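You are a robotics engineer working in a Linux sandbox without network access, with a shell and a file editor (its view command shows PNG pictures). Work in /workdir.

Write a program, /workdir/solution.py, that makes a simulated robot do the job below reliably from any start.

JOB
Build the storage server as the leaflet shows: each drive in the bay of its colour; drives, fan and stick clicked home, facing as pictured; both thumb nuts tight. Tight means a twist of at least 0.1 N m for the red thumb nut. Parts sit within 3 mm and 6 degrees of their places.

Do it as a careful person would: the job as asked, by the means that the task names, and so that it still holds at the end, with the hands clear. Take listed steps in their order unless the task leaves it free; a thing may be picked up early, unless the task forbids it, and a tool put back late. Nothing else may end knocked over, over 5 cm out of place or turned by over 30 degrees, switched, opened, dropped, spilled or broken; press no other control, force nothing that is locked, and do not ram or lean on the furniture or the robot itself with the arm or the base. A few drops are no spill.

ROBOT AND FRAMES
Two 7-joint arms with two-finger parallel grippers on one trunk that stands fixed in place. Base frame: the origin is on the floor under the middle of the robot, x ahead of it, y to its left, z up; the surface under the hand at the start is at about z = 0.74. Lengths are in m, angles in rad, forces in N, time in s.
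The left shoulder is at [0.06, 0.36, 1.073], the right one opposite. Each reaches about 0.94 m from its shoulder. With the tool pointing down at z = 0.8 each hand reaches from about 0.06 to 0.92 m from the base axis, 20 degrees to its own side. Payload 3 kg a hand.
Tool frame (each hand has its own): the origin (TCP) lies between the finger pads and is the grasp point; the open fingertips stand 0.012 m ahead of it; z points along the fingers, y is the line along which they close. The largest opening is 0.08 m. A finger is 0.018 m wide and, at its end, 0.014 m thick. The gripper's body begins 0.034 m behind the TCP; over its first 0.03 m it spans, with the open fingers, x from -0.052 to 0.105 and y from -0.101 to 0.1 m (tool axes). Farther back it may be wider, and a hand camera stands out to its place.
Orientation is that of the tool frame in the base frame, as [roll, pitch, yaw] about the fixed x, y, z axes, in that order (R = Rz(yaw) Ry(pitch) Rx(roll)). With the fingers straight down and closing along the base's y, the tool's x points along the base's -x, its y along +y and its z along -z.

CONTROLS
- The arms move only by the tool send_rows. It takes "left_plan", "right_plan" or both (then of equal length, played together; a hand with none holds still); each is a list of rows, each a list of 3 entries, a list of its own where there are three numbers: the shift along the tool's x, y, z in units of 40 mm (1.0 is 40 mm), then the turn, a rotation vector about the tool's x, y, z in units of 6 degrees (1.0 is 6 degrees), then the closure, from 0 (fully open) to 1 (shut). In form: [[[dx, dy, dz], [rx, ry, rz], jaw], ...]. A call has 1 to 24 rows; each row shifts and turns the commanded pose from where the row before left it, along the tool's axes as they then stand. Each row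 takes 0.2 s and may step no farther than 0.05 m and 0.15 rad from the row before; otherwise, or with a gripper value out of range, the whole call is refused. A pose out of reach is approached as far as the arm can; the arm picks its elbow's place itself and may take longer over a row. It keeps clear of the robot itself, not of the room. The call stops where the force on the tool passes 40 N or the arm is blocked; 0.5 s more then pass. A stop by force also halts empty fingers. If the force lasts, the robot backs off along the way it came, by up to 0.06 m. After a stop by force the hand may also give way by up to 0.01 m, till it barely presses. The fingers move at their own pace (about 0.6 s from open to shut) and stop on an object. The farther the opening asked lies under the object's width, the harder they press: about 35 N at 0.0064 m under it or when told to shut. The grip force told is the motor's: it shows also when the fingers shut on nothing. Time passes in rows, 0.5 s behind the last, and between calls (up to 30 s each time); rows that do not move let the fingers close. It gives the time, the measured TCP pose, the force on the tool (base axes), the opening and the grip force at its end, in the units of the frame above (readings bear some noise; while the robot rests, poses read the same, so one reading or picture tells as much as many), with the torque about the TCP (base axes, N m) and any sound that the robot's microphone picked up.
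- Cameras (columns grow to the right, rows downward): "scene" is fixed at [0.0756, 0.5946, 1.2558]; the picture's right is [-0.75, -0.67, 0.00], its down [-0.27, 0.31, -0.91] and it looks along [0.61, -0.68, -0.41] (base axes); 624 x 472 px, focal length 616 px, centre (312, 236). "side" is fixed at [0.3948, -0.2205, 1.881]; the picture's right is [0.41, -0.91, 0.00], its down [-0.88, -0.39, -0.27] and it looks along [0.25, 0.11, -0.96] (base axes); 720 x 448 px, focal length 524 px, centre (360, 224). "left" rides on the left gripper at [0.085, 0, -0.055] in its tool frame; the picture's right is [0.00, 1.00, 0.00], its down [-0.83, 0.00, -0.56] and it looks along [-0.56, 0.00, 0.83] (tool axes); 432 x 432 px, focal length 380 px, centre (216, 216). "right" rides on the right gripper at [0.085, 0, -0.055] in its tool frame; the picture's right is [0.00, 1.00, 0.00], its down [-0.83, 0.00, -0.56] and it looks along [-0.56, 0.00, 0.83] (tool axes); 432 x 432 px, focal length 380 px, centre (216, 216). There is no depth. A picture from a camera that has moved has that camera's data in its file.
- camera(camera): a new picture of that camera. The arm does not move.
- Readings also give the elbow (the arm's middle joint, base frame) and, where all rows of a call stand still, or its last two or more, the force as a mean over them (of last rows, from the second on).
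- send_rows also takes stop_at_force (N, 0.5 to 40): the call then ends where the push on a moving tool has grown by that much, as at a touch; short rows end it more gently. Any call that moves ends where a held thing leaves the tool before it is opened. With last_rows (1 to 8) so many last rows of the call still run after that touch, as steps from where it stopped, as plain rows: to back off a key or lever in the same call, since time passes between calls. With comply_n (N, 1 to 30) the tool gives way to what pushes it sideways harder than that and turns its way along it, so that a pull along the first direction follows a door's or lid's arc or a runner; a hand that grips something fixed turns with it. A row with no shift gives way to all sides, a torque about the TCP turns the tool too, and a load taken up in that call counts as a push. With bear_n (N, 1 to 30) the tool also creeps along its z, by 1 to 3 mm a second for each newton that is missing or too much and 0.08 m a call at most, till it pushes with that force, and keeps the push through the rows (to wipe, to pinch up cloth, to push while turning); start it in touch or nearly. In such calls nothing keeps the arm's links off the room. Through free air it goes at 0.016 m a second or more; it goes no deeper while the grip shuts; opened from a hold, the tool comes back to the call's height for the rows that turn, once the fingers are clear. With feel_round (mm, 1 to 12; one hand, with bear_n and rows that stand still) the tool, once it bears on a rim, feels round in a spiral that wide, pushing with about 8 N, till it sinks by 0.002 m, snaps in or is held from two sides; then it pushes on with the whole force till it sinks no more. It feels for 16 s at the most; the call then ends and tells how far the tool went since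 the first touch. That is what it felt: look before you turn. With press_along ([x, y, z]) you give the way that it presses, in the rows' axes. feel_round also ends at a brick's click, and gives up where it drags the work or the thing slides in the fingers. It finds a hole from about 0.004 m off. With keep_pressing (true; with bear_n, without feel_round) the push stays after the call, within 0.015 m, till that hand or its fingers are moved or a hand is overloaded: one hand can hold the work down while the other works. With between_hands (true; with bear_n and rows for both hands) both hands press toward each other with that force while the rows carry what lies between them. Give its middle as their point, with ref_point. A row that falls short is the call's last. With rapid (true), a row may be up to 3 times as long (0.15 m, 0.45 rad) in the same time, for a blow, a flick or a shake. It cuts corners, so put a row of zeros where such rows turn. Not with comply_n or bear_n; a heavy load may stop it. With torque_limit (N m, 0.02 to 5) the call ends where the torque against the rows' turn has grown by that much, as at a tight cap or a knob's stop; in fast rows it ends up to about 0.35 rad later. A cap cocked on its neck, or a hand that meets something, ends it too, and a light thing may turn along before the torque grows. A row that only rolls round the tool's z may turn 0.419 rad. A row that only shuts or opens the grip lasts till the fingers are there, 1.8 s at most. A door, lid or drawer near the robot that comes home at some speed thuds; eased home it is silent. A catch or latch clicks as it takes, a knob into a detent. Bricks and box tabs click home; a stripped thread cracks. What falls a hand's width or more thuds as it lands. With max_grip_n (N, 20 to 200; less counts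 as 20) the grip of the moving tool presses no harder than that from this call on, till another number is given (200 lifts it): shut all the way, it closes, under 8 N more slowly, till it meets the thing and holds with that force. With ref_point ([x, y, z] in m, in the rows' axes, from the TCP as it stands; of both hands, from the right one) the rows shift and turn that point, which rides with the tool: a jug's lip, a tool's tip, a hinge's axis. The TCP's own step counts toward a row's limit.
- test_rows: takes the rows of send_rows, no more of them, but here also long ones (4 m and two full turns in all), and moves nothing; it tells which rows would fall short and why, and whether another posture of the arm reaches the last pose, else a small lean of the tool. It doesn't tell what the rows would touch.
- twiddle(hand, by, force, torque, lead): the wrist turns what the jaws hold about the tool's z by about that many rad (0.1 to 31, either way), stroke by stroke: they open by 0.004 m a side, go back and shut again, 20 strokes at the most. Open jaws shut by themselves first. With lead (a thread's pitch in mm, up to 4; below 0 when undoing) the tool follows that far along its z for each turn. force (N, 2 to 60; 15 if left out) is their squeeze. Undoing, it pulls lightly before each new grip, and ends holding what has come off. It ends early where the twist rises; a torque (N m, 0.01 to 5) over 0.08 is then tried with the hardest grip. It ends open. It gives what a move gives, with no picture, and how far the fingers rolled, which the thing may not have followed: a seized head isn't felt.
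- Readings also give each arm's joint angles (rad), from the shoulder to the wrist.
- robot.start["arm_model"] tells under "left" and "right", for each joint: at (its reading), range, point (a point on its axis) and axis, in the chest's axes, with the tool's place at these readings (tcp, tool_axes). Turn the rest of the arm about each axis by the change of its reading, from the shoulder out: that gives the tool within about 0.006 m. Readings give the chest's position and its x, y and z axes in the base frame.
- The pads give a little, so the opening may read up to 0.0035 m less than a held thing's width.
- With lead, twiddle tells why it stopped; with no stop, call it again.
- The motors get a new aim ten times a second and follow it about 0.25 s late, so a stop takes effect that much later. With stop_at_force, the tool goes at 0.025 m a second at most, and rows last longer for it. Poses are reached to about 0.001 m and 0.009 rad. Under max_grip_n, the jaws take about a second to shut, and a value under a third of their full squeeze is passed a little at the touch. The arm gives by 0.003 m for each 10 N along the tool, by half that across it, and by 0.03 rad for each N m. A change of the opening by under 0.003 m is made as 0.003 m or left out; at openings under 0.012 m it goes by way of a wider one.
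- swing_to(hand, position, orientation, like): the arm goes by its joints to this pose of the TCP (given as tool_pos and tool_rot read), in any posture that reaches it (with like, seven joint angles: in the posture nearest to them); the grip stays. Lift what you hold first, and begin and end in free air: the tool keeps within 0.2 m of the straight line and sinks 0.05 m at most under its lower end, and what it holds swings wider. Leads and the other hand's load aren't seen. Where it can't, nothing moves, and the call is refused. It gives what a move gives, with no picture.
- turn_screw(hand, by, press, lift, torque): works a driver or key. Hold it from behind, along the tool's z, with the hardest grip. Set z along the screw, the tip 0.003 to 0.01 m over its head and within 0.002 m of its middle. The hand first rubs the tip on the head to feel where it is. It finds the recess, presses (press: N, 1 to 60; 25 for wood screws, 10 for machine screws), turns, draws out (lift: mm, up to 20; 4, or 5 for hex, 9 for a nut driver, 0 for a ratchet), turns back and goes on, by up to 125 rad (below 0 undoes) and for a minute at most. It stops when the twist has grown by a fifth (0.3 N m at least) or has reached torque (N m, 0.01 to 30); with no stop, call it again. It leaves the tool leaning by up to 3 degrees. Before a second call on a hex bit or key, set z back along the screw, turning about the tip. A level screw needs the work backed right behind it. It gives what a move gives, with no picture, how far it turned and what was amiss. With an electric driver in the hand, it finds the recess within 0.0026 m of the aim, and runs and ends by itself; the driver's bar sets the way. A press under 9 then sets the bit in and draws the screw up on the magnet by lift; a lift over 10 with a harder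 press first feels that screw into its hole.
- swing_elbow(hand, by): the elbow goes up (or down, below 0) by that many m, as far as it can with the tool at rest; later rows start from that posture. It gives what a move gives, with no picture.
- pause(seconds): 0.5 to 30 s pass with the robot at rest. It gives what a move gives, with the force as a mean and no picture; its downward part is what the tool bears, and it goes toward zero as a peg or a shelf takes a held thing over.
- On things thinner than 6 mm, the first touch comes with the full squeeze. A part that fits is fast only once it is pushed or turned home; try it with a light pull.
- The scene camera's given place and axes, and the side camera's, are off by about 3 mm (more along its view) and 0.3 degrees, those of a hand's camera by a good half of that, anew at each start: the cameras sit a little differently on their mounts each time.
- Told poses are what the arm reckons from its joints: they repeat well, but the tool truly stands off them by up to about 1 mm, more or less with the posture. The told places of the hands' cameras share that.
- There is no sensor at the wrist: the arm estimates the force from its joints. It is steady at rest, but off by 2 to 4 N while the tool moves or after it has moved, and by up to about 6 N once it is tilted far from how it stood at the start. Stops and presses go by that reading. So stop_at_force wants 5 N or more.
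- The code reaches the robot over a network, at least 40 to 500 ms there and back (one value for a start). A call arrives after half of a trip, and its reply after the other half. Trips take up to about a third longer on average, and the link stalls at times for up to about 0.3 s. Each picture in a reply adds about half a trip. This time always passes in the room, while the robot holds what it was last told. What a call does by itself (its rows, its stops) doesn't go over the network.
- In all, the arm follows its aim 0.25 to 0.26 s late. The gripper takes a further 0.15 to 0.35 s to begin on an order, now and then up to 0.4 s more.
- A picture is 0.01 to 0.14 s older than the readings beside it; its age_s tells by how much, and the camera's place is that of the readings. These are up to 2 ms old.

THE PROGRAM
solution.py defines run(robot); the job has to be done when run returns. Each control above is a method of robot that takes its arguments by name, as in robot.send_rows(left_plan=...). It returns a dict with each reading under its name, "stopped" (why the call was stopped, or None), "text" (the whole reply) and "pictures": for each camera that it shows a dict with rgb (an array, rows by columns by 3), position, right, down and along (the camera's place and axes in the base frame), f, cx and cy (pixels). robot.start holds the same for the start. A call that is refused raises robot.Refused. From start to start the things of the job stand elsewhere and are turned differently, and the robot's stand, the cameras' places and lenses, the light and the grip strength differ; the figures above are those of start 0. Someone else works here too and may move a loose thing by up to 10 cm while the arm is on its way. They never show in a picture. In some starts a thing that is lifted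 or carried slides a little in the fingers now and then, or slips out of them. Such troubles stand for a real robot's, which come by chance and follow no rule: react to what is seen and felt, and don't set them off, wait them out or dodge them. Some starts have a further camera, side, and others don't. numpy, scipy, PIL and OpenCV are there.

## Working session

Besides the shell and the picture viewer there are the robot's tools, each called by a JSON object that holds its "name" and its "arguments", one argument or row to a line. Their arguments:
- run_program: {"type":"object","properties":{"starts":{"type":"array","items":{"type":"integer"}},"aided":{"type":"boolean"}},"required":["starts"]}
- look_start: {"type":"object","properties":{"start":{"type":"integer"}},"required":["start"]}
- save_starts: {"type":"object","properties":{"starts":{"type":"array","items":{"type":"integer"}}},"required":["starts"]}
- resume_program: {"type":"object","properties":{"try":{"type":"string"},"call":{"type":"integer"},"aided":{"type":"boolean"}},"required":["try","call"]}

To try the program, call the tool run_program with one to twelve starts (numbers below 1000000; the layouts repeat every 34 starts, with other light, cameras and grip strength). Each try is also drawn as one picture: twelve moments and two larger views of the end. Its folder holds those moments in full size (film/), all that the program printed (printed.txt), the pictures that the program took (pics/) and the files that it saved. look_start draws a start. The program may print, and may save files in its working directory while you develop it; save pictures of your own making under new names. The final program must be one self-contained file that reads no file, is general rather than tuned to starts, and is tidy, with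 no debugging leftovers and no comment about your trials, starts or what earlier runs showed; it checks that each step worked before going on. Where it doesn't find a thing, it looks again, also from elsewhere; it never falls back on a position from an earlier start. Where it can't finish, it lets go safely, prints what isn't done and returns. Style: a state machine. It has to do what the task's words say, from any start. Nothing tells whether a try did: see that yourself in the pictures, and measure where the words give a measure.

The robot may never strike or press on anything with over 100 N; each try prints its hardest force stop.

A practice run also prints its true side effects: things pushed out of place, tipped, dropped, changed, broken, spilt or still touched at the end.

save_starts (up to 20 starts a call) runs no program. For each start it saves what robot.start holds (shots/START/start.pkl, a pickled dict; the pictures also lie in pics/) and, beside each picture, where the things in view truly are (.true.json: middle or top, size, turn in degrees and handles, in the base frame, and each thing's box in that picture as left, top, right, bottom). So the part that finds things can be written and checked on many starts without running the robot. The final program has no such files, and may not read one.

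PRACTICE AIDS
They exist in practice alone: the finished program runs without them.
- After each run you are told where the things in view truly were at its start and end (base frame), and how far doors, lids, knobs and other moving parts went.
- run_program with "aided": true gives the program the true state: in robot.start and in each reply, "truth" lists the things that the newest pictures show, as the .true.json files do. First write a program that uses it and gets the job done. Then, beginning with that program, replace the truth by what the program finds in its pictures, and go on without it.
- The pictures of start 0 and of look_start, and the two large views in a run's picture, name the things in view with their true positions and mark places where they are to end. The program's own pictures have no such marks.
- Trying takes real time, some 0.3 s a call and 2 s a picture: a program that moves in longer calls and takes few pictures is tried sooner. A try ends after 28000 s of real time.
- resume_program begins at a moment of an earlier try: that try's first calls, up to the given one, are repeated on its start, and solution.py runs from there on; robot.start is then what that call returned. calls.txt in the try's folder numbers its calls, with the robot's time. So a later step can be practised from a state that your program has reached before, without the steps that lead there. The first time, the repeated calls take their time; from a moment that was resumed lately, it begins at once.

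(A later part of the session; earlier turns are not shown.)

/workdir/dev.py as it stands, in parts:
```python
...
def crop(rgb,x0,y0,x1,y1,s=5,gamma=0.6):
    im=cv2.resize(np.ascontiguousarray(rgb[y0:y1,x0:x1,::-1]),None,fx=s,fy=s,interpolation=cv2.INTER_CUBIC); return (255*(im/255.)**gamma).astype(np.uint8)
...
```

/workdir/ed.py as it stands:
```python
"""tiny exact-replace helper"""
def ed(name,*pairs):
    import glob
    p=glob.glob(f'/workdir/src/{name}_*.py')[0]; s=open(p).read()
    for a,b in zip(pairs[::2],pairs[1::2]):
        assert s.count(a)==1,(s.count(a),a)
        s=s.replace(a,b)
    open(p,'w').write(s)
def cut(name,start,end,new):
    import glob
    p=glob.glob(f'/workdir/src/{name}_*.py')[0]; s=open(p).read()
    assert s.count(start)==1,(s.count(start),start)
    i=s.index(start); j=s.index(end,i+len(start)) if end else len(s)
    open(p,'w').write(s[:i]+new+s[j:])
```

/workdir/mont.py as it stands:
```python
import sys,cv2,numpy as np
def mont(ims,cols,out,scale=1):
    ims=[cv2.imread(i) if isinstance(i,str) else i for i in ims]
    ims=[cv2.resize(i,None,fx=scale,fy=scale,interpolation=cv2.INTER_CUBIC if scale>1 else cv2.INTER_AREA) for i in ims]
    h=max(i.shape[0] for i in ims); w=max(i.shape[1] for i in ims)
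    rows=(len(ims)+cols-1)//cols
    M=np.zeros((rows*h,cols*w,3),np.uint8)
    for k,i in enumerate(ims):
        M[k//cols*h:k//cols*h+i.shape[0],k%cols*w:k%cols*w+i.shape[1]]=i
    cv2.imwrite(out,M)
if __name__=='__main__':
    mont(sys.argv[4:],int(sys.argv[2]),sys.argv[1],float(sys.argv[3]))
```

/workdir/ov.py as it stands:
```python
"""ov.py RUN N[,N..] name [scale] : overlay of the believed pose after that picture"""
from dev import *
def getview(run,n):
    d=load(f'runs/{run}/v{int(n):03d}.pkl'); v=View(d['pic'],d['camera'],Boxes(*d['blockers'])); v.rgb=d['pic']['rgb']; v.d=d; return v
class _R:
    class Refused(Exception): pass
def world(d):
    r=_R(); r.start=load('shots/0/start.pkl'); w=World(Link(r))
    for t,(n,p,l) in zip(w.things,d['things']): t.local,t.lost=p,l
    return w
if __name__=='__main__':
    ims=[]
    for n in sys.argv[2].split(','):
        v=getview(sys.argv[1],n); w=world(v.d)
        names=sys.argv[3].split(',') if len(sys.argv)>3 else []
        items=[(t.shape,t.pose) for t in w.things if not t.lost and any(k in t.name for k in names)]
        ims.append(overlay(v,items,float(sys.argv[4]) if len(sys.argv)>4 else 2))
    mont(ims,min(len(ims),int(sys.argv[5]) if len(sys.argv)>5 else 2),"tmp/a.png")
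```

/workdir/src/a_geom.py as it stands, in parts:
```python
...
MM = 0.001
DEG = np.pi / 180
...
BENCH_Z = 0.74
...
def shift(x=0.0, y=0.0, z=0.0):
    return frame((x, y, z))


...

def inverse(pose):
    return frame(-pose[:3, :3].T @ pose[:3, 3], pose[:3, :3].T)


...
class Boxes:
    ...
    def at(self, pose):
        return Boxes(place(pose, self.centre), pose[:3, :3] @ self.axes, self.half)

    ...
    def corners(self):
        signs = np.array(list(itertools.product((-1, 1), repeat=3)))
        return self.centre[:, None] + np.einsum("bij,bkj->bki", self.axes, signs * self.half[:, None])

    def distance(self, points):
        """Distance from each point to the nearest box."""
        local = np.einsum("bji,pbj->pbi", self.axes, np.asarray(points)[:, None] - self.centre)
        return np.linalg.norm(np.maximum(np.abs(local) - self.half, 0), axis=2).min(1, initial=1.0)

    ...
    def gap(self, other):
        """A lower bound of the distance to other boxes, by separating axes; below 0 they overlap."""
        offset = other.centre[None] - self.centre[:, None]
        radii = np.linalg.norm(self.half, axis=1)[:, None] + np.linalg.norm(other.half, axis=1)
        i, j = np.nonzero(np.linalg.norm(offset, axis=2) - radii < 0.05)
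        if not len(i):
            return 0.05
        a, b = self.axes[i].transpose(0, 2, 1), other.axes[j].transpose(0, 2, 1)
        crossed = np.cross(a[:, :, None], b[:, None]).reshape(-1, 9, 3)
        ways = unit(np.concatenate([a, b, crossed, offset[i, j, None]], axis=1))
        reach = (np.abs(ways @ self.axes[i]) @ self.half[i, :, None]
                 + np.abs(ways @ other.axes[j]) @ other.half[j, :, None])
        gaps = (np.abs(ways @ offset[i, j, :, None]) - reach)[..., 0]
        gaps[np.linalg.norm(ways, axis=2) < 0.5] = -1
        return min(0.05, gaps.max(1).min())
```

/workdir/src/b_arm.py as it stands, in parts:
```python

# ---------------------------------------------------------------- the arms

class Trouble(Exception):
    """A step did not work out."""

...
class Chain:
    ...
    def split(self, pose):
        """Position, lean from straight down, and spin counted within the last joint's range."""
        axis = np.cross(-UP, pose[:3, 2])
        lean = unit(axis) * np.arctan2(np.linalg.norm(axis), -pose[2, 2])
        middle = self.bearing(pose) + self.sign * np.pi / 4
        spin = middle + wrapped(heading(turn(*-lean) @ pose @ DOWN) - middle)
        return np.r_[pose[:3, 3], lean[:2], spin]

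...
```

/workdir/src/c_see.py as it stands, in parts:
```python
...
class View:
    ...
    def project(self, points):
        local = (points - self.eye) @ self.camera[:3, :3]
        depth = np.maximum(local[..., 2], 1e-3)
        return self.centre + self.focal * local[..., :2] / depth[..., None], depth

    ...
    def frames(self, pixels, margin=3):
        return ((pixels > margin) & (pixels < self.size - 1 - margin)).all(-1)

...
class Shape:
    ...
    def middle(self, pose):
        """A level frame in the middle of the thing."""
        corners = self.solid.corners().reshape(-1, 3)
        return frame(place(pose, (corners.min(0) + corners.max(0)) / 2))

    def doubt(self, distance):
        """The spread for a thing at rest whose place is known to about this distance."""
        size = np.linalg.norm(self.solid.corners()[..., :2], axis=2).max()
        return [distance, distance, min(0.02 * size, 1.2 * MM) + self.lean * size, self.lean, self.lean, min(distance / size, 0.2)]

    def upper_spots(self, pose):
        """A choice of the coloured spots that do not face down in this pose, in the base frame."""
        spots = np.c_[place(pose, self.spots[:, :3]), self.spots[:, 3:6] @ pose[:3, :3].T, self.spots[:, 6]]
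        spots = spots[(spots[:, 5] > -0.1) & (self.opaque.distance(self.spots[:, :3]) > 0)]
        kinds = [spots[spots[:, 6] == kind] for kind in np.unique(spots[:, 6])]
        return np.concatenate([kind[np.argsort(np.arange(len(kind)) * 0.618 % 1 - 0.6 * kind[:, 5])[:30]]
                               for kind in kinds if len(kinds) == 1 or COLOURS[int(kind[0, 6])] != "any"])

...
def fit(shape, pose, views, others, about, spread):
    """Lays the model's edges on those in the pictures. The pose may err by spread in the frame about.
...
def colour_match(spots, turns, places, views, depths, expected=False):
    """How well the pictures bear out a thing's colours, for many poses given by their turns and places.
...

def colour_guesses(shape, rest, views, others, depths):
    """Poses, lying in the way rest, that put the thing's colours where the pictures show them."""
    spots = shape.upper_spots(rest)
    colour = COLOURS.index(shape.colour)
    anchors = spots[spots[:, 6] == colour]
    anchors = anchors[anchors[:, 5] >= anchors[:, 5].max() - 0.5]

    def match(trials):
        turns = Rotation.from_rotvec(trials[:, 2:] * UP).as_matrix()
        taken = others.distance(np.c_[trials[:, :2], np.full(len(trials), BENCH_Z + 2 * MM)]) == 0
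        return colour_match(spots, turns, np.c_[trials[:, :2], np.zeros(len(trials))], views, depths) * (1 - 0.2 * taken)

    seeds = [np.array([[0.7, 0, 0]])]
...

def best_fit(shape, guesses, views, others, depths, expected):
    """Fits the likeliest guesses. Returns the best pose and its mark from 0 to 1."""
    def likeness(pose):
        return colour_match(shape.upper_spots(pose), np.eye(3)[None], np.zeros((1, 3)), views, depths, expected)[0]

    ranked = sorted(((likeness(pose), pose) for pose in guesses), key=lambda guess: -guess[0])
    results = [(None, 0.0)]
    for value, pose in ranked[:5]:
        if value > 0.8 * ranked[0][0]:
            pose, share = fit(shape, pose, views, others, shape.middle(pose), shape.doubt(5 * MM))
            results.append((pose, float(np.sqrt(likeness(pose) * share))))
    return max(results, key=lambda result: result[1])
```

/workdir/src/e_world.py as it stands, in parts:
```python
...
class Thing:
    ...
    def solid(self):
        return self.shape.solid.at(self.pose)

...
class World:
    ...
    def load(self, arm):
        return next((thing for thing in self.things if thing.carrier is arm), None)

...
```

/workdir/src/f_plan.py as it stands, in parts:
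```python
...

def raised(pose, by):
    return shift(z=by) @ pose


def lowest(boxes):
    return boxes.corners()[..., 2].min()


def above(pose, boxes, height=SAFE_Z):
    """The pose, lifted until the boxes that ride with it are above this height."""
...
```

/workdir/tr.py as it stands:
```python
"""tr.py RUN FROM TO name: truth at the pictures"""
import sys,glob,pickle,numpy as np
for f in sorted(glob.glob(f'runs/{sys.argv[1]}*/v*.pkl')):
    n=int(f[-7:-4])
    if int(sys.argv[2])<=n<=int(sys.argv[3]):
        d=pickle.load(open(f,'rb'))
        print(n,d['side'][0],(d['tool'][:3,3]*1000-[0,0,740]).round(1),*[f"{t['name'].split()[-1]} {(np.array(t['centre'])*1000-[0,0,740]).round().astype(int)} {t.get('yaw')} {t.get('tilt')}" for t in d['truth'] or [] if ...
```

```bash
cd /workdir && cat slides.py | head -30; grep -h "gauge" runs/03[0-3]_*/log.txt | python3 -c "
import sys,re
import collections
c=collections.Counter()
for l in sys.stdin:
    m=re.match(r'\s+gauge (.*?) ([\d.]+) .* d\[(.*?)\]\[(.*?)\]',l)
    if not m: continue
    d=[float(x) for x in m.group(3).split()]; r=[float(x) for x in m.group(4).split()]
    c[m.group(1)]+=1
    if max(map(abs,d))>3 or max(map(abs,r))>4: print(m.group(1),m.group(2),d,r)
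print(c)"
```

```text
"""large gauge corrections, and belief error against the truth for held things"""
import sys,glob,pickle,numpy as np,re
from dev import *
from ov import world
for run in sorted(glob.glob(f'runs/{sys.argv[1]}*')):
    L=open(run+'/log.txt').read().split('\n'); n=0
    for l in L:
        m=re.match(r'   #(\d+) picture',l)
        if m: n=int(m.group(1))
        m=re.match(r'\s+gauge (.*?) ([\d.]+)\s+\((.*?) h.*?\) d\[(.*?)\]\[(.*?)\]',l)
        if m:
            d=np.array(m.group(4).split(),float); a=np.array(m.group(5).split(),float)
            if np.abs(d).max()>3 or np.abs(a).max()>2: print(run[5:],n,m.group(1),m.group(2),d,a)
fan 0.78 [-7.6, -0.1, 0.8] [0.0, 0.5, 0.1]
boot stick 0.46 [0.1, -5.1, 2.7] [-10.5, -0.1, 0.2]
dust filter 0.76 [-0.1, -4.9, -0.9] [-2.4, 0.0, 0.1]
dust filter 0.94 [-0.1, 3.8, 0.8] [1.8, 0.1, -0.2]
green drive 0.42 [4.8, -1.2, 0.0] [-0.6, -1.7, 0.1]
green drive 0.55 [-6.6, -0.4, 0.2] [-0.3, 3.1, -0.1]
yellow drive 0.48 [-5.3, -0.7, 0.2] [-0.2, 2.9, -0.3]
yellow drive 0.49 [6.2, 0.5, 0.2] [0.3, -3.1, 0.5]
dust filter 0.75 [0.2, -6.3, -1.0] [-2.9, -0.1, 0.1]
dust filter 0.83 [-0.1, 6.9, 1.5] [3.4, -0.0, -0.0]
dust filter 0.72 [0.3, -5.3, -0.8] [-2.5, -0.1, 0.1]
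dust filter 0.79 [-0.4, 3.6, 0.6] [1.4, 0.3, -0.1]
dust filter 0.85 [0.3, -1.7, 4.3] [1.7, -0.1, -0.1]
blue drive 0.57 [-6.7, -0.7, 1.1] [-0.6, 6.0, 0.0]
blue drive 0.3 [3.1, 0.5, 0.0] [0.3, -1.5, -0.5]
dust filter 0.89 [0.1, -5.1, -4.3] [-3.9, -0.1, -0.0]
side panel 0.74 [0.1, 3.8, 0.0] [0.9, -0.0, -1.7]
yellow drive 0.66 [3.7, -1.2, -0.0] [-0.6, -1.9, -0.8]
fan 0.73 [-4.6, -0.2, 4.8] [-0.1, -0.1, 0.3]
fan 0.84 [-0.2, 3.1, -1.0] [2.3, 0.1, 0.1]
thumb nut 0.53 [-5.3, 5.2, -1.7] [0.7, 0.8, 0.0]
fan 0.79 [-0.5, -3.2, -1.0] [-2.2, 0.4, -0.1]
boot stick 0.72 [0.0, -1.5, -3.3] [-0.2, -0.1, 0.1]
green drive 0.61 [-4.2, -2.3, -0.3] [-1.3, 1.8, 0.1]
dust filter 0.81 [0.1, -1.2, 3.5] [1.2, -0.1, 0.1]
Counter({'fan': 76, 'side panel': 69, 'thumb nut': 59, 'blue drive': 41, 'dust filter': 34, 'green drive': 26, 'yellow drive': 26, 'red drive': 24, 'lid': 18, 'boot stick': 12})
```

```bash
cd /workdir && for r in 83 89 90 91; do echo == $r; grep -n -B9 -m1 -E "TROUBLE.*(slipped|left the tool)" runs/033_start$r/log.txt | sed "s/{'stop_at_force': \([0-9]*\)}/f\1/; s/  */ /g" | cut -c1-170; done
```

```text
== 83
100- locate thumb nut True [0.84] (684.3,-9.3,0.0 h-90.0 l0.0) d[ 0.7 -0.1 -0. ][-0. -0. 0.] 0.0s
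101- #53 t149 l 6 f10 p[683.3 -9.3 14. ] F[ 1.7 1. -1.5] gap37.9/0 
102- #54 t151 l 2 p[683.3 -9.3 13.9] F[ 1.7 0.9 -1.6] gap17.5/18 
103- #55 t154 l 14 p[682.7 -9.5 188.1] F[ 1.3 -0.5 -2.2] gap17.5/18 
104-PLACE thumb nut
105- #56 t158 l 16 p[552.3 267.3 188.5] F[ 2.2 -0.5 -0.7] gap17.5/18 
106- #57 picture left
107- gauge thumb nut 0.54 (553.3,267.0,174.5 h0.1 l0.0) d[ 0.4 -0.2 0. ][0.1 0.6 0. ] 0.0s
108- #58 t161 l 17 f8 p[552.4 269.3 130.5] F[ 1.3 0.6 -0.9] gap10.1/0 heard: thud | stopped in row 8 (left hand): the held thing left the tool; the commanded pose is now 
109:TROUBLE the thumb nut slipped out
== 89
137- locate thumb nut True [0.76] (891.5,-118.1,0.0 h-90.0 l0.0) d[ 2.6 -1.4 -0. ][-0. -0. 0.] 0.0s
138- #88 t248 r 14 f10 p[ 891.9 -117.2 57.5] F[-1.1 -0.8 0.8] gap37.2/0 
139- #89 picture right
140- locate thumb nut True [0.74] (891.5,-116.9,0.0 h-90.0 l0.0) d[-1.2 -0. -0. ][-0. 0. -0.] 0.0s
141- #90 t251 r 6 f10 p[ 891.4 -116.9 16.1] F[-0.6 -0.7 -0.3] gap37.2/0 
142- #91 t252 r 2 p[ 891.6 -116.9 16.3] F[-0.7 -1. 0. ] gap17.3/18 
143- #92 t256 r 14 p[ 891.3 -116.8 191.4] F[ 0.2 -2. -0.3] gap17.3/18 
144-PLACE thumb nut
145- #93 t259 r 24 p[ 813.9 -258.7 191.2] F[ 0.9 -0.6 -1. ] gap10.3/0 heard: thud | stopped in row 17 (right hand): the held thing left the tool; the commanded pose is no
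146:TROUBLE the right hand did not arrive: stopped in row 17 (right hand): the held thing left the tool; the commanded pose is now the measured one
== 90
531- locate thumb nut True [0.79] (605.3,-562.2,0.1 h-89.9 l0.0) d[-0.5 0.4 -0. ][-0. -0. -0.] 0.0s
532- #327 t1092 r 14 f10 p[ 605.3 -562.9 53.9] F[-0.9 -1.4 0.7] gap38.0/0 
533- #328 picture right
534- locate thumb nut True [0.8] (605.3,-563.1,0.1 h-89.9 l0.0) d[ 0.9 0.1 -0. ][ 0. -0. -0.] 0.0s
535- #329 t1096 r 6 f10 p[ 605.8 -562.6 13.2] F[ 1. -0.2 -0.3] gap38.0/0 
536- #330 t1097 r 2 p[ 605.7 -562.6 13.3] F[ 1.1 -0.2 -0.1] gap17.5/23 
537- #331 t1101 r 14 p[ 606.5 -563.3 188.6] F[1. 0.3 0.1] gap17.5/23 
538-PLACE thumb nut
539- #332 t1103 r 24 p[ 626.7 -352.9 228.1] F[ 3.2 -3.4 -0.5] gap9.9/0 heard: thud, thud, thud, thud | stopped in row 10 (right hand): the held thing left the tool; the c
540:TROUBLE the right hand did not arrive: stopped in row 10 (right hand): the held thing left the tool; the commanded pose is now the measured one
== 91
53- locate thumb nut True [0.82] (656.4,-228.7,0.0 h-90.0 l0.0) d[3.4 1.7 0. ][-0. 0. -0.] 0.0s
54- #29 t99 r 14 f10 p[ 656.2 -229.1 52.9] F[1.4 0.4 1.6] gap37.6/0 
55- #30 picture right
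56- locate thumb nut True [0.82] (656.4,-228.1,0.0 h-90.0 l0.1) d[-0.7 -0. 0. ][ 0. 0.1 -0. ] 0.0s
57- #31 t102 r 6 f10 p[ 656.7 -227.3 12.8] F[0.1 0.5 2.6] gap37.6/0 
58- #32 t104 r 2 p[ 656.6 -227.3 12.8] F[0. 0.5 2.6] gap17.1/22 
59- #33 t107 r 14 p[ 656.6 -227.6 188.4] F[-0.1 -0.2 -0.4] gap17.1/23 
60-PLACE thumb nut
61- #34 t109 r 8 p[ 749.5 -360.6 188.3] F[0.2 0.2 0.3] gap9.1/0 heard: thud | stopped in row 6 (right hand): the held thing left the tool; the commanded pose is now the m
62:TROUBLE the right hand did not arrive: stopped in row 6 (right hand): the held thing left the tool; the commanded pose is now the measured one
```

```bash
cd /workdir && cat held.py; cat > t42.py <<'E'
import sys,glob,pickle,numpy as np
for run in sorted(glob.glob('runs/03[0-3]_*')):
    out=[]
    for f in sorted(glob.glob(run+'/v*.pkl')):
        d=pickle.load(open(f,'rb')); T=d['tool']
        if abs(d['gap']-0.017)>0.003: continue
        for t in d['truth'] or []:
            if 'nut' in t['name'] or 'stick' in t['name']:
                p=(np.array(t['centre'])-T[:3,3])@T[:3,:3]*1000
                if np.linalg.norm(p)<25: out.append(f"{f[-7:-4]}{t['name'].split()[-1][0]}{p.round(0).astype(int).tolist()}".replace(' ',''))
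    print(run[5:],*out)
E
python t42.py
```

```text
"""true minus believed position of held things (tool frame), where large"""
from dev import *
import os
tot=0
for d in sorted(glob.glob(f'runs/{sys.argv[1]}_*')):
    out=[]
    L=open(d+'/log.txt').read().split('\n'); held={}
    for i,l in enumerate(L):
        m=re.match(r'   #(\d+) picture',l)
        if m and i+1<len(L) and 'gauge' in L[i+1]:
            n=int(m.group(1)); name=re.match(r'\s+gauge (.*?) [01]\.',L[i+1]).group(1)
            v=load(f'{d}/v{n:03d}.pkl'); T=v['tool']
            cands=[p for nm,p,lost in v['things'] if nm==name]; p=min(cands,key=lambda p:apart(p,T)[0])
            sh={'fan':fan_shape,'dust filter':filter_shape,'side panel':panel_shape,'lid':lid_shape,'thumb nut':nut_shape,'boot stick':stick_shape}.get(name,lambda:drive_shape('red'))()
            mid=sh.middle(p)[:3,3]
            key=name.split()[-1] if 'drive' not in name else name.split()[0]+' taped'
            tr=[t for t in v['truth'] if key in t['name']]
            if not tr: continue
            c=min((np.array(t['centre']) for t in tr),key=lambda c:np.linalg.norm(c-mid))
            e=(c-mid)@T[:3,:3]*1000; tot+=1
            if np.abs(e).max()>float(sys.argv[2]): out.append(f'#{n} {name} {e.round(0)}')
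    print(d[5:],'; '.join(out))
print(tot)
030_start34 253n[1,0,7] 255n[0,1,7] 271n[-1,0,6] 273n[0,0,6] 287s[-7,0,11] 289s[-8,1,12]
030_start40 025n[1,1,6] 027n[2,1,6] 285n[0,-1,10] 287n[0,-2,9] 300n[2,1,7] 302n[2,1,6] 317n[1,1,6] 319n[1,1,7]
030_start46
030_start58 273n[1,0,6] 275n[0,0,6] 292n[1,0,5] 294n[0,0,6] 308s[-6,0,12]
031_start25
032_start25
033_start71 055n[2,1,5] 057n[2,1,5] 083n[-4,0,8] 085n[-3,0,8] 318n[0,-1,7] 320n[-1,0,6] 341n[0,1,7] 343n[1,1,6] 358s[-6,0,12] 360s[-7,-1,12]
033_start73
033_start83 057n[2,0,6]
033_start84
033_start85 043n[1,-1,5] 045n[0,0,5] 102n[-2,1,9] 104n[-1,0,8] 324n[0,0,6] 326n[0,0,7] 342n[-1,0,7] 344n[0,0,7] 359s[-9,1,11] 361s[-8,0,11]
033_start88 023n[1,0,6] 025n[1,0,7]
033_start89 068n[1,-1,6] 070n[1,-1,7]
033_start90 094n[2,0,6] 096n[1,0,5] 119n[4,0,8] 121n[5,0,8] 316n[1,0,7] 318n[1,0,6]
033_start91
033_start93
033_start96 058n[-2,0,7] 060n[-2,0,7] 109n[-4,0,9] 111n[-3,0,9] 296n[-1,-1,6] 298n[-1,0,6] 314n[0,0,5] 316n[0,0,5] 332s[-7,1,12] 334s[-7,0,11]
033_start99 035n[0,-1,6] 037n[0,-1,5] 062n[-1,0,9] 064n[0,-1,8] 289n[-1,0,6] 291n[-1,0,6] 306n[1,1,5] 308n[1,1,5] 325s[-8,1,12] 327s[-8,1,11]
```

```bash
cd /workdir && cat dev.py | head -70; python tr.py 033_start83 58 90 nut | cut -c1-200; python tr.py 033_start89 93 400 nut | cut -c1-200 | head -12
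```

```text
"""offline helpers"""
import glob,pickle,sys,time,json
_src=''.join(open(f).read() for f in sorted(glob.glob('/workdir/src/[a-y]_*.py')))
exec(compile(_src,'all','exec'))
np.set_printoptions(precision=2,suppress=True,linewidth=180)
def load(f): return pickle.load(open(f,'rb'))
def toolof(p):
    return frame(p['position'],np.transpose([p['right'],p['down'],p['along']]))@inverse(CAMERA)
def mkview(p,offset=(0,0,0),gap=0.08):
    T=toolof(p)
    v=View(p,T@shift(*offset)@CAMERA,finger_boxes(gap).grown(0.002).at(T)); v.rgb=p['rgb']; v.tool=T
    return v
def overlay(v,items,scale=2,gamma=0.7,others=None):
    im=cv2.resize(np.ascontiguousarray(v.rgb[:,:,::-1]),None,fx=scale,fy=scale,interpolation=cv2.INTER_CUBIC)
    im=(255*(im/255.)**gamma).astype(np.uint8)
    allb=Boxes.joined([s.opaque.at(p) for s,p in items]+([others] if others is not None else []))
    for shape,pose in items:
        e=shape.edges
        P=place(pose,e[:,:3]);T=e[:,3:6]@pose[:3,:3].T;N=e[:,6:9]@pose[:3,:3].T
        te=unit(v.eye-P);N=np.where(e[:,10:]>0,te,N);P=P+e[:,10:]*unit(np.cross(T,te))
        sh=v.shows(P,N,allb)
        a=v.project(P[sh])[0];b=unit(v.project(P[sh]+MM*T[sh])[0]-a)
        for p,t in zip(a,b):
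            q=(p+0.5)*scale-0.5
            cv2.line(im,tuple(np.rint((q-2*t)*16).astype(int)),tuple(np.rint((q+2*t)*16).astype(int)),(255,0,255),1,cv2.LINE_AA,4)
    return im
from mont import mont
def crop(rgb,x0,y0,x1,y1,s=5,gamma=0.6):
    im=cv2.resize(np.ascontiguousarray(rgb[y0:y1,x0:x1,::-1]),None,fx=s,fy=s,interpolation=cv2.INTER_CUBIC); return (255*(im/255.)**gamma).astype(np.uint8)
import re
_m=re.search(r'def edge_evidence.*?\n    return .*?\n',_src,re.S).group(0)
exec(re.sub(r'\n    return .*\n','\n    return locals()\n',_m).replace('def edge_evidence','def evidence_locals'))
def silh(shape,pose,view):
    e=shape.edges; P=place(pose,e[:,:3]); T=e[:,3:6]@pose[:3,:3].T
    return P+e[:,10:]*unit(np.cross(T,unit(view.eye-P)))
def bundle(make,par,free,obs,poses,sig,iters=12,psig=3.0,verbose=True,start=3.0):
    """obs: list of (view,key,arg,others); object pose = poses[key] (about own frame, sig[key]) ; shape=make(par,arg).
    key may be a tuple of keys -> product of poses"""
    par=dict(par); par0=dict(par); keys=list(poses); d={k:np.zeros(6) for k in keys}; n=len(free)+6*len(keys)
    def P(ks,dd):
        T=np.eye(4)
        for k in ks: T=T@poses[k]@twist(dd[k]*sig[k])
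        return T
    for it in range(iters):
        s2=max(1.0,start*0.7**it)**2*1.2
        H=np.zeros((n,n)); b=np.zeros(n); tot=0;cnt=0;rms=[]
        cache={}
        for v,ks,arg,others in obs:
            if arg not in cache: cache[arg]=[make(par,arg)]+[make({**par,f:par[f]+0.01},arg) for f in free]
            sh=cache[arg]; T=P(ks,d)
            L=evidence_locals(sh[0],T,v,others,T,np.zeros(6))
            shown=L['shown']; out=L['outward']
            if not shown.any(): continue
            pl=np.take_along_axis(L['places'],L['best'],1); w=np.take_along_axis(L['weights'],L['best'],1)
            pull=w*np.exp(-pl**2/s2); pull*=pull/(pull.sum(1,keepdims=True)+1e-9)
            W=pull.sum(1); r=(pull*pl).sum(1)/(W+1e-9)
            J=np.zeros((len(W),n)); base=L['pixels']
            for i,s in enumerate(sh[1:]):
                if len(s.edges)==len(sh[0].edges): J[:,i]=((v.project(silh(s,T,v)[shown])[0]-base)*out).sum(1)/0.01
            for k in ks:
                for j in range(6):
                    dd=dict(d); dd[k]=d[k]+0.01*np.eye(6)[j]
                    J[:,len(free)+6*keys.index(k)+j]=((v.project(silh(sh[0],P(ks,dd),v)[shown])[0]-base)*out).sum(1)/0.01
            H+=(J.T*W)@J; b+=J.T@(W*r); tot+=W.sum(); cnt+=len(W); rms.append((W*r*r).sum())
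        pr=np.r_[np.full(len(free),1/psig**2),np.ones(6*len(keys))]
        x=np.r_[[par[f]-par0[f] for f in free],np.concatenate([d[k] for k in keys])]
        H+=np.diag(pr); st=np.linalg.solve(H,b-pr*x)
        for i,f in enumerate(free): par[f]+=st[i]
        for i,k in enumerate(keys): d[k]=d[k]+st[len(free)+6*i:][:6]
    sd=np.sqrt(np.diag(np.linalg.inv(H)))
63 l [548.6 300.6 461.4] nut [534 199   7] -94.0 180 nut [ 670 -370    7] -161.0 0
65 l [547.7  38.2 462.5] nut [534 199   7] -94.0 180 nut [ 670 -370    7] -161.0 0
70 r [ 548.1 -199.8  462.1] nut [534 199   7] -94.0 180 nut [ 670 -370    7] -161.0 0
72 r [ 577.8 -414.2  461. ] nut [534 199   7] -94.0 180 nut [ 670 -370    7] -161.0 0
75 r [ 752.8 -176.   186.3] nut [534 199   7] -94.0 180 nut [ 670 -370    7] -161.0 0
77 r [ 754.7 -175.7   98.6] nut [534 199   7] -94.0 180 nut [ 670 -370    7] -161.0 0
84 r [ 618.7 -114.5  189.2] nut [534 199   7] -94.0 180 nut [ 670 -370    7] -161.0 0
86 r [622.3 -96.6 186. ] nut [534 199   7] -94.0 180 nut [ 670 -370    7] -161.0 0
88 r [622.6 -95.3  99.3] nut [534 199   7] -94.0 180 nut [ 670 -370    7] -161.0 0
98 l [548.  299.9 461.6] nut [661 359   7] 54.0 0 nut [1003 -367    9] -180.0 90
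100 l [547.   39.9 461.9] nut [661 359   7] 54.0 0 nut [1003 -367    9] -180.0 90
105 r [ 546.6 -199.   460.2] nut [661 359   7] 54.0 0 nut [1003 -367    9] -180.0 90
107 r [ 578.9 -414.6  461.7] nut [661 359   7] 54.0 0 nut [1003 -367    9] -180.0 90
111 l [662.5 209.7 187.2] nut [661 359   7] 54.0 0 nut [1003 -367    9] -180.0 90
113 l [660.9 209.3 130.3] nut [661 359   7] 54.0 0 nut [1003 -367    9] -180.0 90
118 l [ 666.6 -122.7  261.9] nut [661 359   7] 54.0 0 nut [1003 -367    9] -180.0 90
120 l [ 668.6 -122.2  153.9] nut [661 359   7] 54.0 0 nut [1003 -367    9] -180.0 90
125 l [ 667.9 -122.5  171. ] nut [661 359   7] 54.0 0 nut [1003 -367    9] -180.0 90
127 l [661.1 116.1 187. ] nut [661 359   7] 54.0 0 nut [1003 -367    9] -180.0 90
129 l [660.4 114.8 129.6] nut [661 359   7] 54.0 0 nut [1003 -367    9] -180.0 90
134 l [668.2 -91.9 259.6] nut [661 359   7] 54.0 0 nut [1003 -367    9] -180.0 90
```

```bash
cd /workdir && cat > t43.py <<'E'
from dev import *
from ov import getview
ims=[]
for run,ns in (('033_start83',(50,52,63,65,120,127)),('033_start89',(100,105,107))):
    for n in ns:
        try: v=getview(run,n)
        except Exception: continue
        for t in v.d['truth'] or []:
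            if 'nut' in t['name']:
                p,_=v.project(np.array(t['centre']))
                if v.frames(p,22):
                    x,y=p.astype(int); im=crop(v.rgb,x-22,y-22,x+22,y+22,5,0.8); cv2.putText(im,f"{run[-2:]}#{n} t{t.get('tilt')}",(2,14),0,0.5,(255,255,0)); ims.append(im)
mont(ims,min(5,len(ims)),'tmp/a.png'); print(len(ims))
E
python t43.py
```

```text
6
```

View /workdir/tmp/a.png

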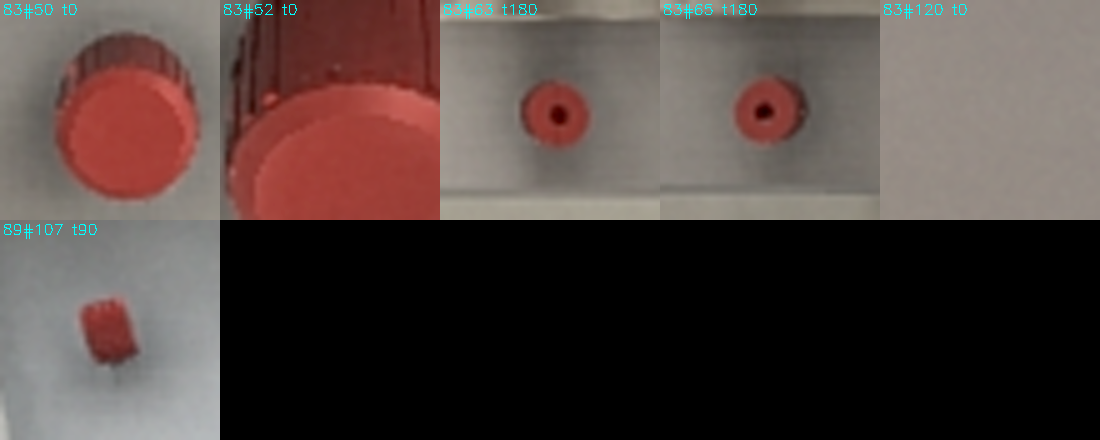

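```bash
cd /workdir && python held.py 033 3.2; grep -n "side panel" runs/033_start83/log.txt | head -20 | cut -c1-150; grep -h -A0 "twiddle" runs/033_start96/log.txt | cut -c1-420
```

```text
033_start71 #117 green drive [3. 1. 1.]; #227 dust filter [-5.  0. -2.]
033_start73 #73 blue drive [12. -0.  0.]; #77 blue drive [14.  0. -0.]; #80 blue drive [14. -1.  0.]; #84 blue drive [14. -0.  0.]; #87 blue drive [14.  0.  0.]; #91 blue drive [14. -0. -0.]; #95 blue drive [14. -1. -0.]; #99 blue drive [14. -0.  0.]; #103 blue drive [14. -0.  0.]; #106 blue drive [16. -1. -0.]; #109 blue drive [15. -0. -0.]; #113 blue drive [14. -1. -0.]; #117 blue drive [16.  0.  0.]
033_start83 #207 dust filter [3. 1. 3.]; #230 side panel [ 3.  0. 13.]; #234 side panel [ 3.  0. 14.]; #237 side panel [ 6. -1. 18.]; #239 side panel [ 3. -1. 14.]; #245 side panel [ 8.  2. 19.]; #248 side panel [ 8.  0. 19.]; #251 side panel [ 7.  1. 19.]; #255 side panel [ 7. -0. 18.]; #257 side panel [ 7.  1. 19.]; #263 side panel [ 3. -1. 13.]; #267 side panel [ 3. -0. 13.]; #271 side panel [ 6. -0. 16.]; #275 side panel [ 6.  0. 17.]; #279 side panel [ 8. -1. 20.]; #282 side panel [ 8. -1. 19.]; #286 side panel [ 7.  1. 19.]; #290 side panel [ 8. -1. 19.]
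033_start84 
033_start85 #196 fan [-4. -0.  5.]; #288 side panel [4. 0. 6.]; #290 side panel [4. 0. 6.]
033_start88 
033_start89 #287 side panel [4. 0. 0.]; #289 side panel [4. 0. 1.]
033_start90 #121 thumb nut [ 6.  0. -6.]
033_start91 
033_start93 
033_start96 
033_start99 
259
28:      locate side panel True  (584.6,-419.6,4.0 h-90.1 l0.1) d 2.3s
30:      locate side panel True  (633.5,-419.7,4.2 h-90.1 l0.1) d 2.0s
362:   plan side panel seat right cost0.08 tool(633.2,-491.7,100.2 h-90.1 l0.1) goal(669.0,-127.6,28.6 h-93.7 l0.0)  0.7s
363:PICK side panel
367:      locate side panel True  (636.4,-421.6,4.2 h-90.1 l0.1) d[1.9 3.  0. ][-0. -0. -0.] 0.1s
371:      locate side panel True  (634.3,-416.7,4.4 h-89.9 l0.2) d[-4.9 -2.2  0.2][-0.1 -0.2  0.2] 0.1s
375:PLACE side panel
378:      gauge side panel 0.71  (668.5,-126.8,175.4 h-93.6 l0.0) d[-0.   0.4 -0. ][ 0.2 -0.  -0. ] 0.0s
382:RECOVER side panel
385:   plan side panel seat right cost0.00 tool(664.3,-199.2,271.0 h-93.6 l0.0) goal(669.3,-126.7,29.2 h-93.8 l0.2)  0.0s
386:PLACE side panel
389:      gauge side panel 0.7  (668.2,-126.5,176.4 h-93.1 l0.0) d[ 0.  -1.3  0. ][-0.   0.   0.6] 0.0s
393:RECOVER side panel
396:   plan side panel seat right cost0.00 tool(664.7,-198.6,271.3 h-94.5 l0.0) goal(669.2,-126.7,29.7 h-93.8 l0.2)  0.0s
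397:PLACE side panel
399:      gauge side panel 0.68  (668.4,-127.0,176.3 h-93.4 l0.0) d[ 0.  -0.3  0. ][-0.4  0.   0.6] 0.0s
403:      gauge side panel 0.74  (670.9,-124.9,51.8 h-95.2 l0.0) d[0.1 3.8 0. ][ 0.9 -0.  -1.7] 0.0s
408:TROUBLE the side panel did not go in
409:RECOVER side panel
412:   plan side panel seat right cost0.00 tool(663.3,-199.3,271.1 h-93.0 l0.0) goal(668.7,-126.9,29.5 h-93.7 l0.3)  0.0s
   #301 t878 l twiddle {'by': 20, 'force': 15, 'torque': 0.2, 'lead': 0.8} p[609.2 -98.7 153.7] F[-0.1  0.7 -1.2] gap28.2/0 fingers rolled: 18.675 | strokes: 7
   #302 t940 l twiddle {'by': 20, 'force': 15, 'torque': 0.2, 'lead': 0.8} p[608.5 -97.6 154.6] F[ 1.1 -0.3 -0.9] gap28.2/0 fingers rolled: 15.708 | strokes: 6
   #303 t978 l twiddle {'by': 20, 'force': 15, 'torque': 0.2, 'lead': 0.8} p[608.3 -97.7 154.5] F[ 0.3  0.5 -0.1] gap27.8/0 fingers rolled: 5.707 | strokes: 4 | stopped: the twist at the wrist rose to the torque asked for
--
   #319 t1080 l twiddle {'by': 20, 'force': 15, 'torque': 0.2, 'lead': 0.8} p[624.  135.2 153.4] F[ 1.  -0.5  0.6] gap28.2/0 fingers rolled: 18.675 | strokes: 7
   #320 t1142 l twiddle {'by': 20, 'force': 15, 'torque': 0.2, 'lead': 0.8} p[623.7 135.5 152.7] F[ 0.1  0.  -1.1] gap28.2/0 fingers rolled: 15.708 | strokes: 6
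   #321 t1196 l twiddle {'by': 20, 'force': 15, 'torque': 0.2, 'lead': 0.8} p[623.8 135.5 152.6] F[ 0.  -0.9 -0.4] gap27.8/0 fingers rolled: 6.178 | strokes: 6 | stopped: the twist at the wrist rose to the torque asked for
```

```bash
cd /workdir && grep -h "refine server\|refine chassis" runs/033_*/log.txt | awk '{print $3}' | sort -n | awk '{a[NR]=$1} END {print NR, a[1],a[2],a[3],a[int(NR*0.05)],a[int(NR*0.2)],a[int(NR/2)],a[NR]}'; for k in drive fan filter lid nut stick; do echo -n "$k: "; grep -h "gauge.*$k" runs/033_*/log.txt | sed 's/.*gauge [a-z ]* \([01]\.[0-9]*\).*/\1/' | sort -n | head -6 | tr '\n' ' '; echo; done
```

```text
171 0.0 0.0 0.0 0.07 0.52 0.6 0.84
drive: 0.0 0.0 0.0 0.28 0.29 0.29 
fan: 0.62 0.62 0.67 0.69 0.69 0.7 
filter: 0.72 0.75 0.79 0.81 0.81 0.83 
lid: 0.51 0.53 0.53 0.61 0.62 0.65 
nut: 0.45 0.46 0.46 0.46 0.47 0.47 
stick: 0.0 0.0 0.0 0.0 0.52 0.65 
```

```bash
cd /workdir && cp -r src src_v33 && python - <<'E'
from ed import *
ed('c','''def colour_guesses(shape, rest, views, others, depths):
    """Poses, lying in the way rest, that put the thing's colours where the pictures show them."""
    spots = shape.upper_spots(rest)
''','''def colour_guesses(shape, rest, views, taken, depths):
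    """Poses, lying in the way rest, that put the thing's colours where the pictures show them."""
    spots, level = shape.upper_spots(rest), lowest(shape.solid.at(rest)) + 5 * MM
''',
'''        taken = others.distance(np.c_[trials[:, :2], np.full(len(trials), BENCH_Z + 2 * MM)]) == 0
        return colour_match(spots, turns, np.c_[trials[:, :2], np.zeros(len(trials))], views, depths) * (1 - 0.2 * taken)
''','''        free = taken.distance(np.c_[trials[:, :2], np.full(len(trials), level)]) > 0
        return colour_match(spots, turns, np.c_[trials[:, :2], np.zeros(len(trials))], views, depths) * (1 + free)
''',
'''    def doubt(self, distance):
        """The spread for a thing at rest whose place is known to about this distance."""
        size = np.linalg.norm(self.solid.corners()[..., :2], axis=2).max()
        return [distance, distance, min(0.02 * size, 1.2 * MM) + self.lean * size, self.lean, self.lean, min(distance / size, 0.2)]
''','''    def doubt(self, distance, askew=False):
        """The spread for a thing at rest whose place is known to about this distance."""
        size, lean = np.linalg.norm(self.solid.corners()[..., :2], axis=2).max(), 7 * DEG if askew else self.lean
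        return [distance, distance, min(0.02 * size, 1.2 * MM) + lean * size, lean, lean, min(distance / size, 0.2)]
''',
'''def best_fit(shape, guesses, views, others, depths, expected):
''','''def best_fit(shape, guesses, views, others, depths, expected, fallen):
''',
'''    for value, pose in ranked[:5]:
        if value > 0.8 * ranked[0][0]:
            pose, share = fit(shape, pose, views, others, shape.middle(pose), shape.doubt(5 * MM))
            results.append((pose, float(np.sqrt(likeness(pose) * share))))
''','''    for (value, guess), askew in itertools.product(ranked[:5], {False, fallen}):
        if value > 0.8 * ranked[0][0]:
            pose, share = fit(shape, guess, views, others, shape.middle(guess), shape.doubt(5 * MM, askew))
            results.append((pose, float(np.sqrt(likeness(pose) * share)) - 0.05 * askew))
''')
ed('f','''def lowest(boxes):
    return boxes.corners()[..., 2].min()


''','','''def raised(pose, by):
    return shift(z=by) @ pose


''','')
ed('a','''def inverse(pose):''','''def raised(pose, by):
    return shift(z=by) @ pose


def inverse(pose):''',
'''

# ---------------------------------------------------------------- the arms
''' if False else '''        return min(0.05, gaps.max(1).min())
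''','''        return min(0.05, gaps.max(1).min())


def lowest(boxes):
    return boxes.corners()[..., 2].min()
''')
E
sed -n 1,5p src/b_arm.py; tail -8 src/a_geom.py
```

```text
# ---------------------------------------------------------------- the arms

class Trouble(Exception):
                 + np.abs(ways @ other.axes[j]) @ other.half[j, :, None])
        gaps = (np.abs(ways @ offset[i, j, :, None]) - reach)[..., 0]
        gaps[np.linalg.norm(ways, axis=2) < 0.5] = -1
        return min(0.05, gaps.max(1).min())


def lowest(boxes):
    return boxes.corners()[..., 2].min()
```

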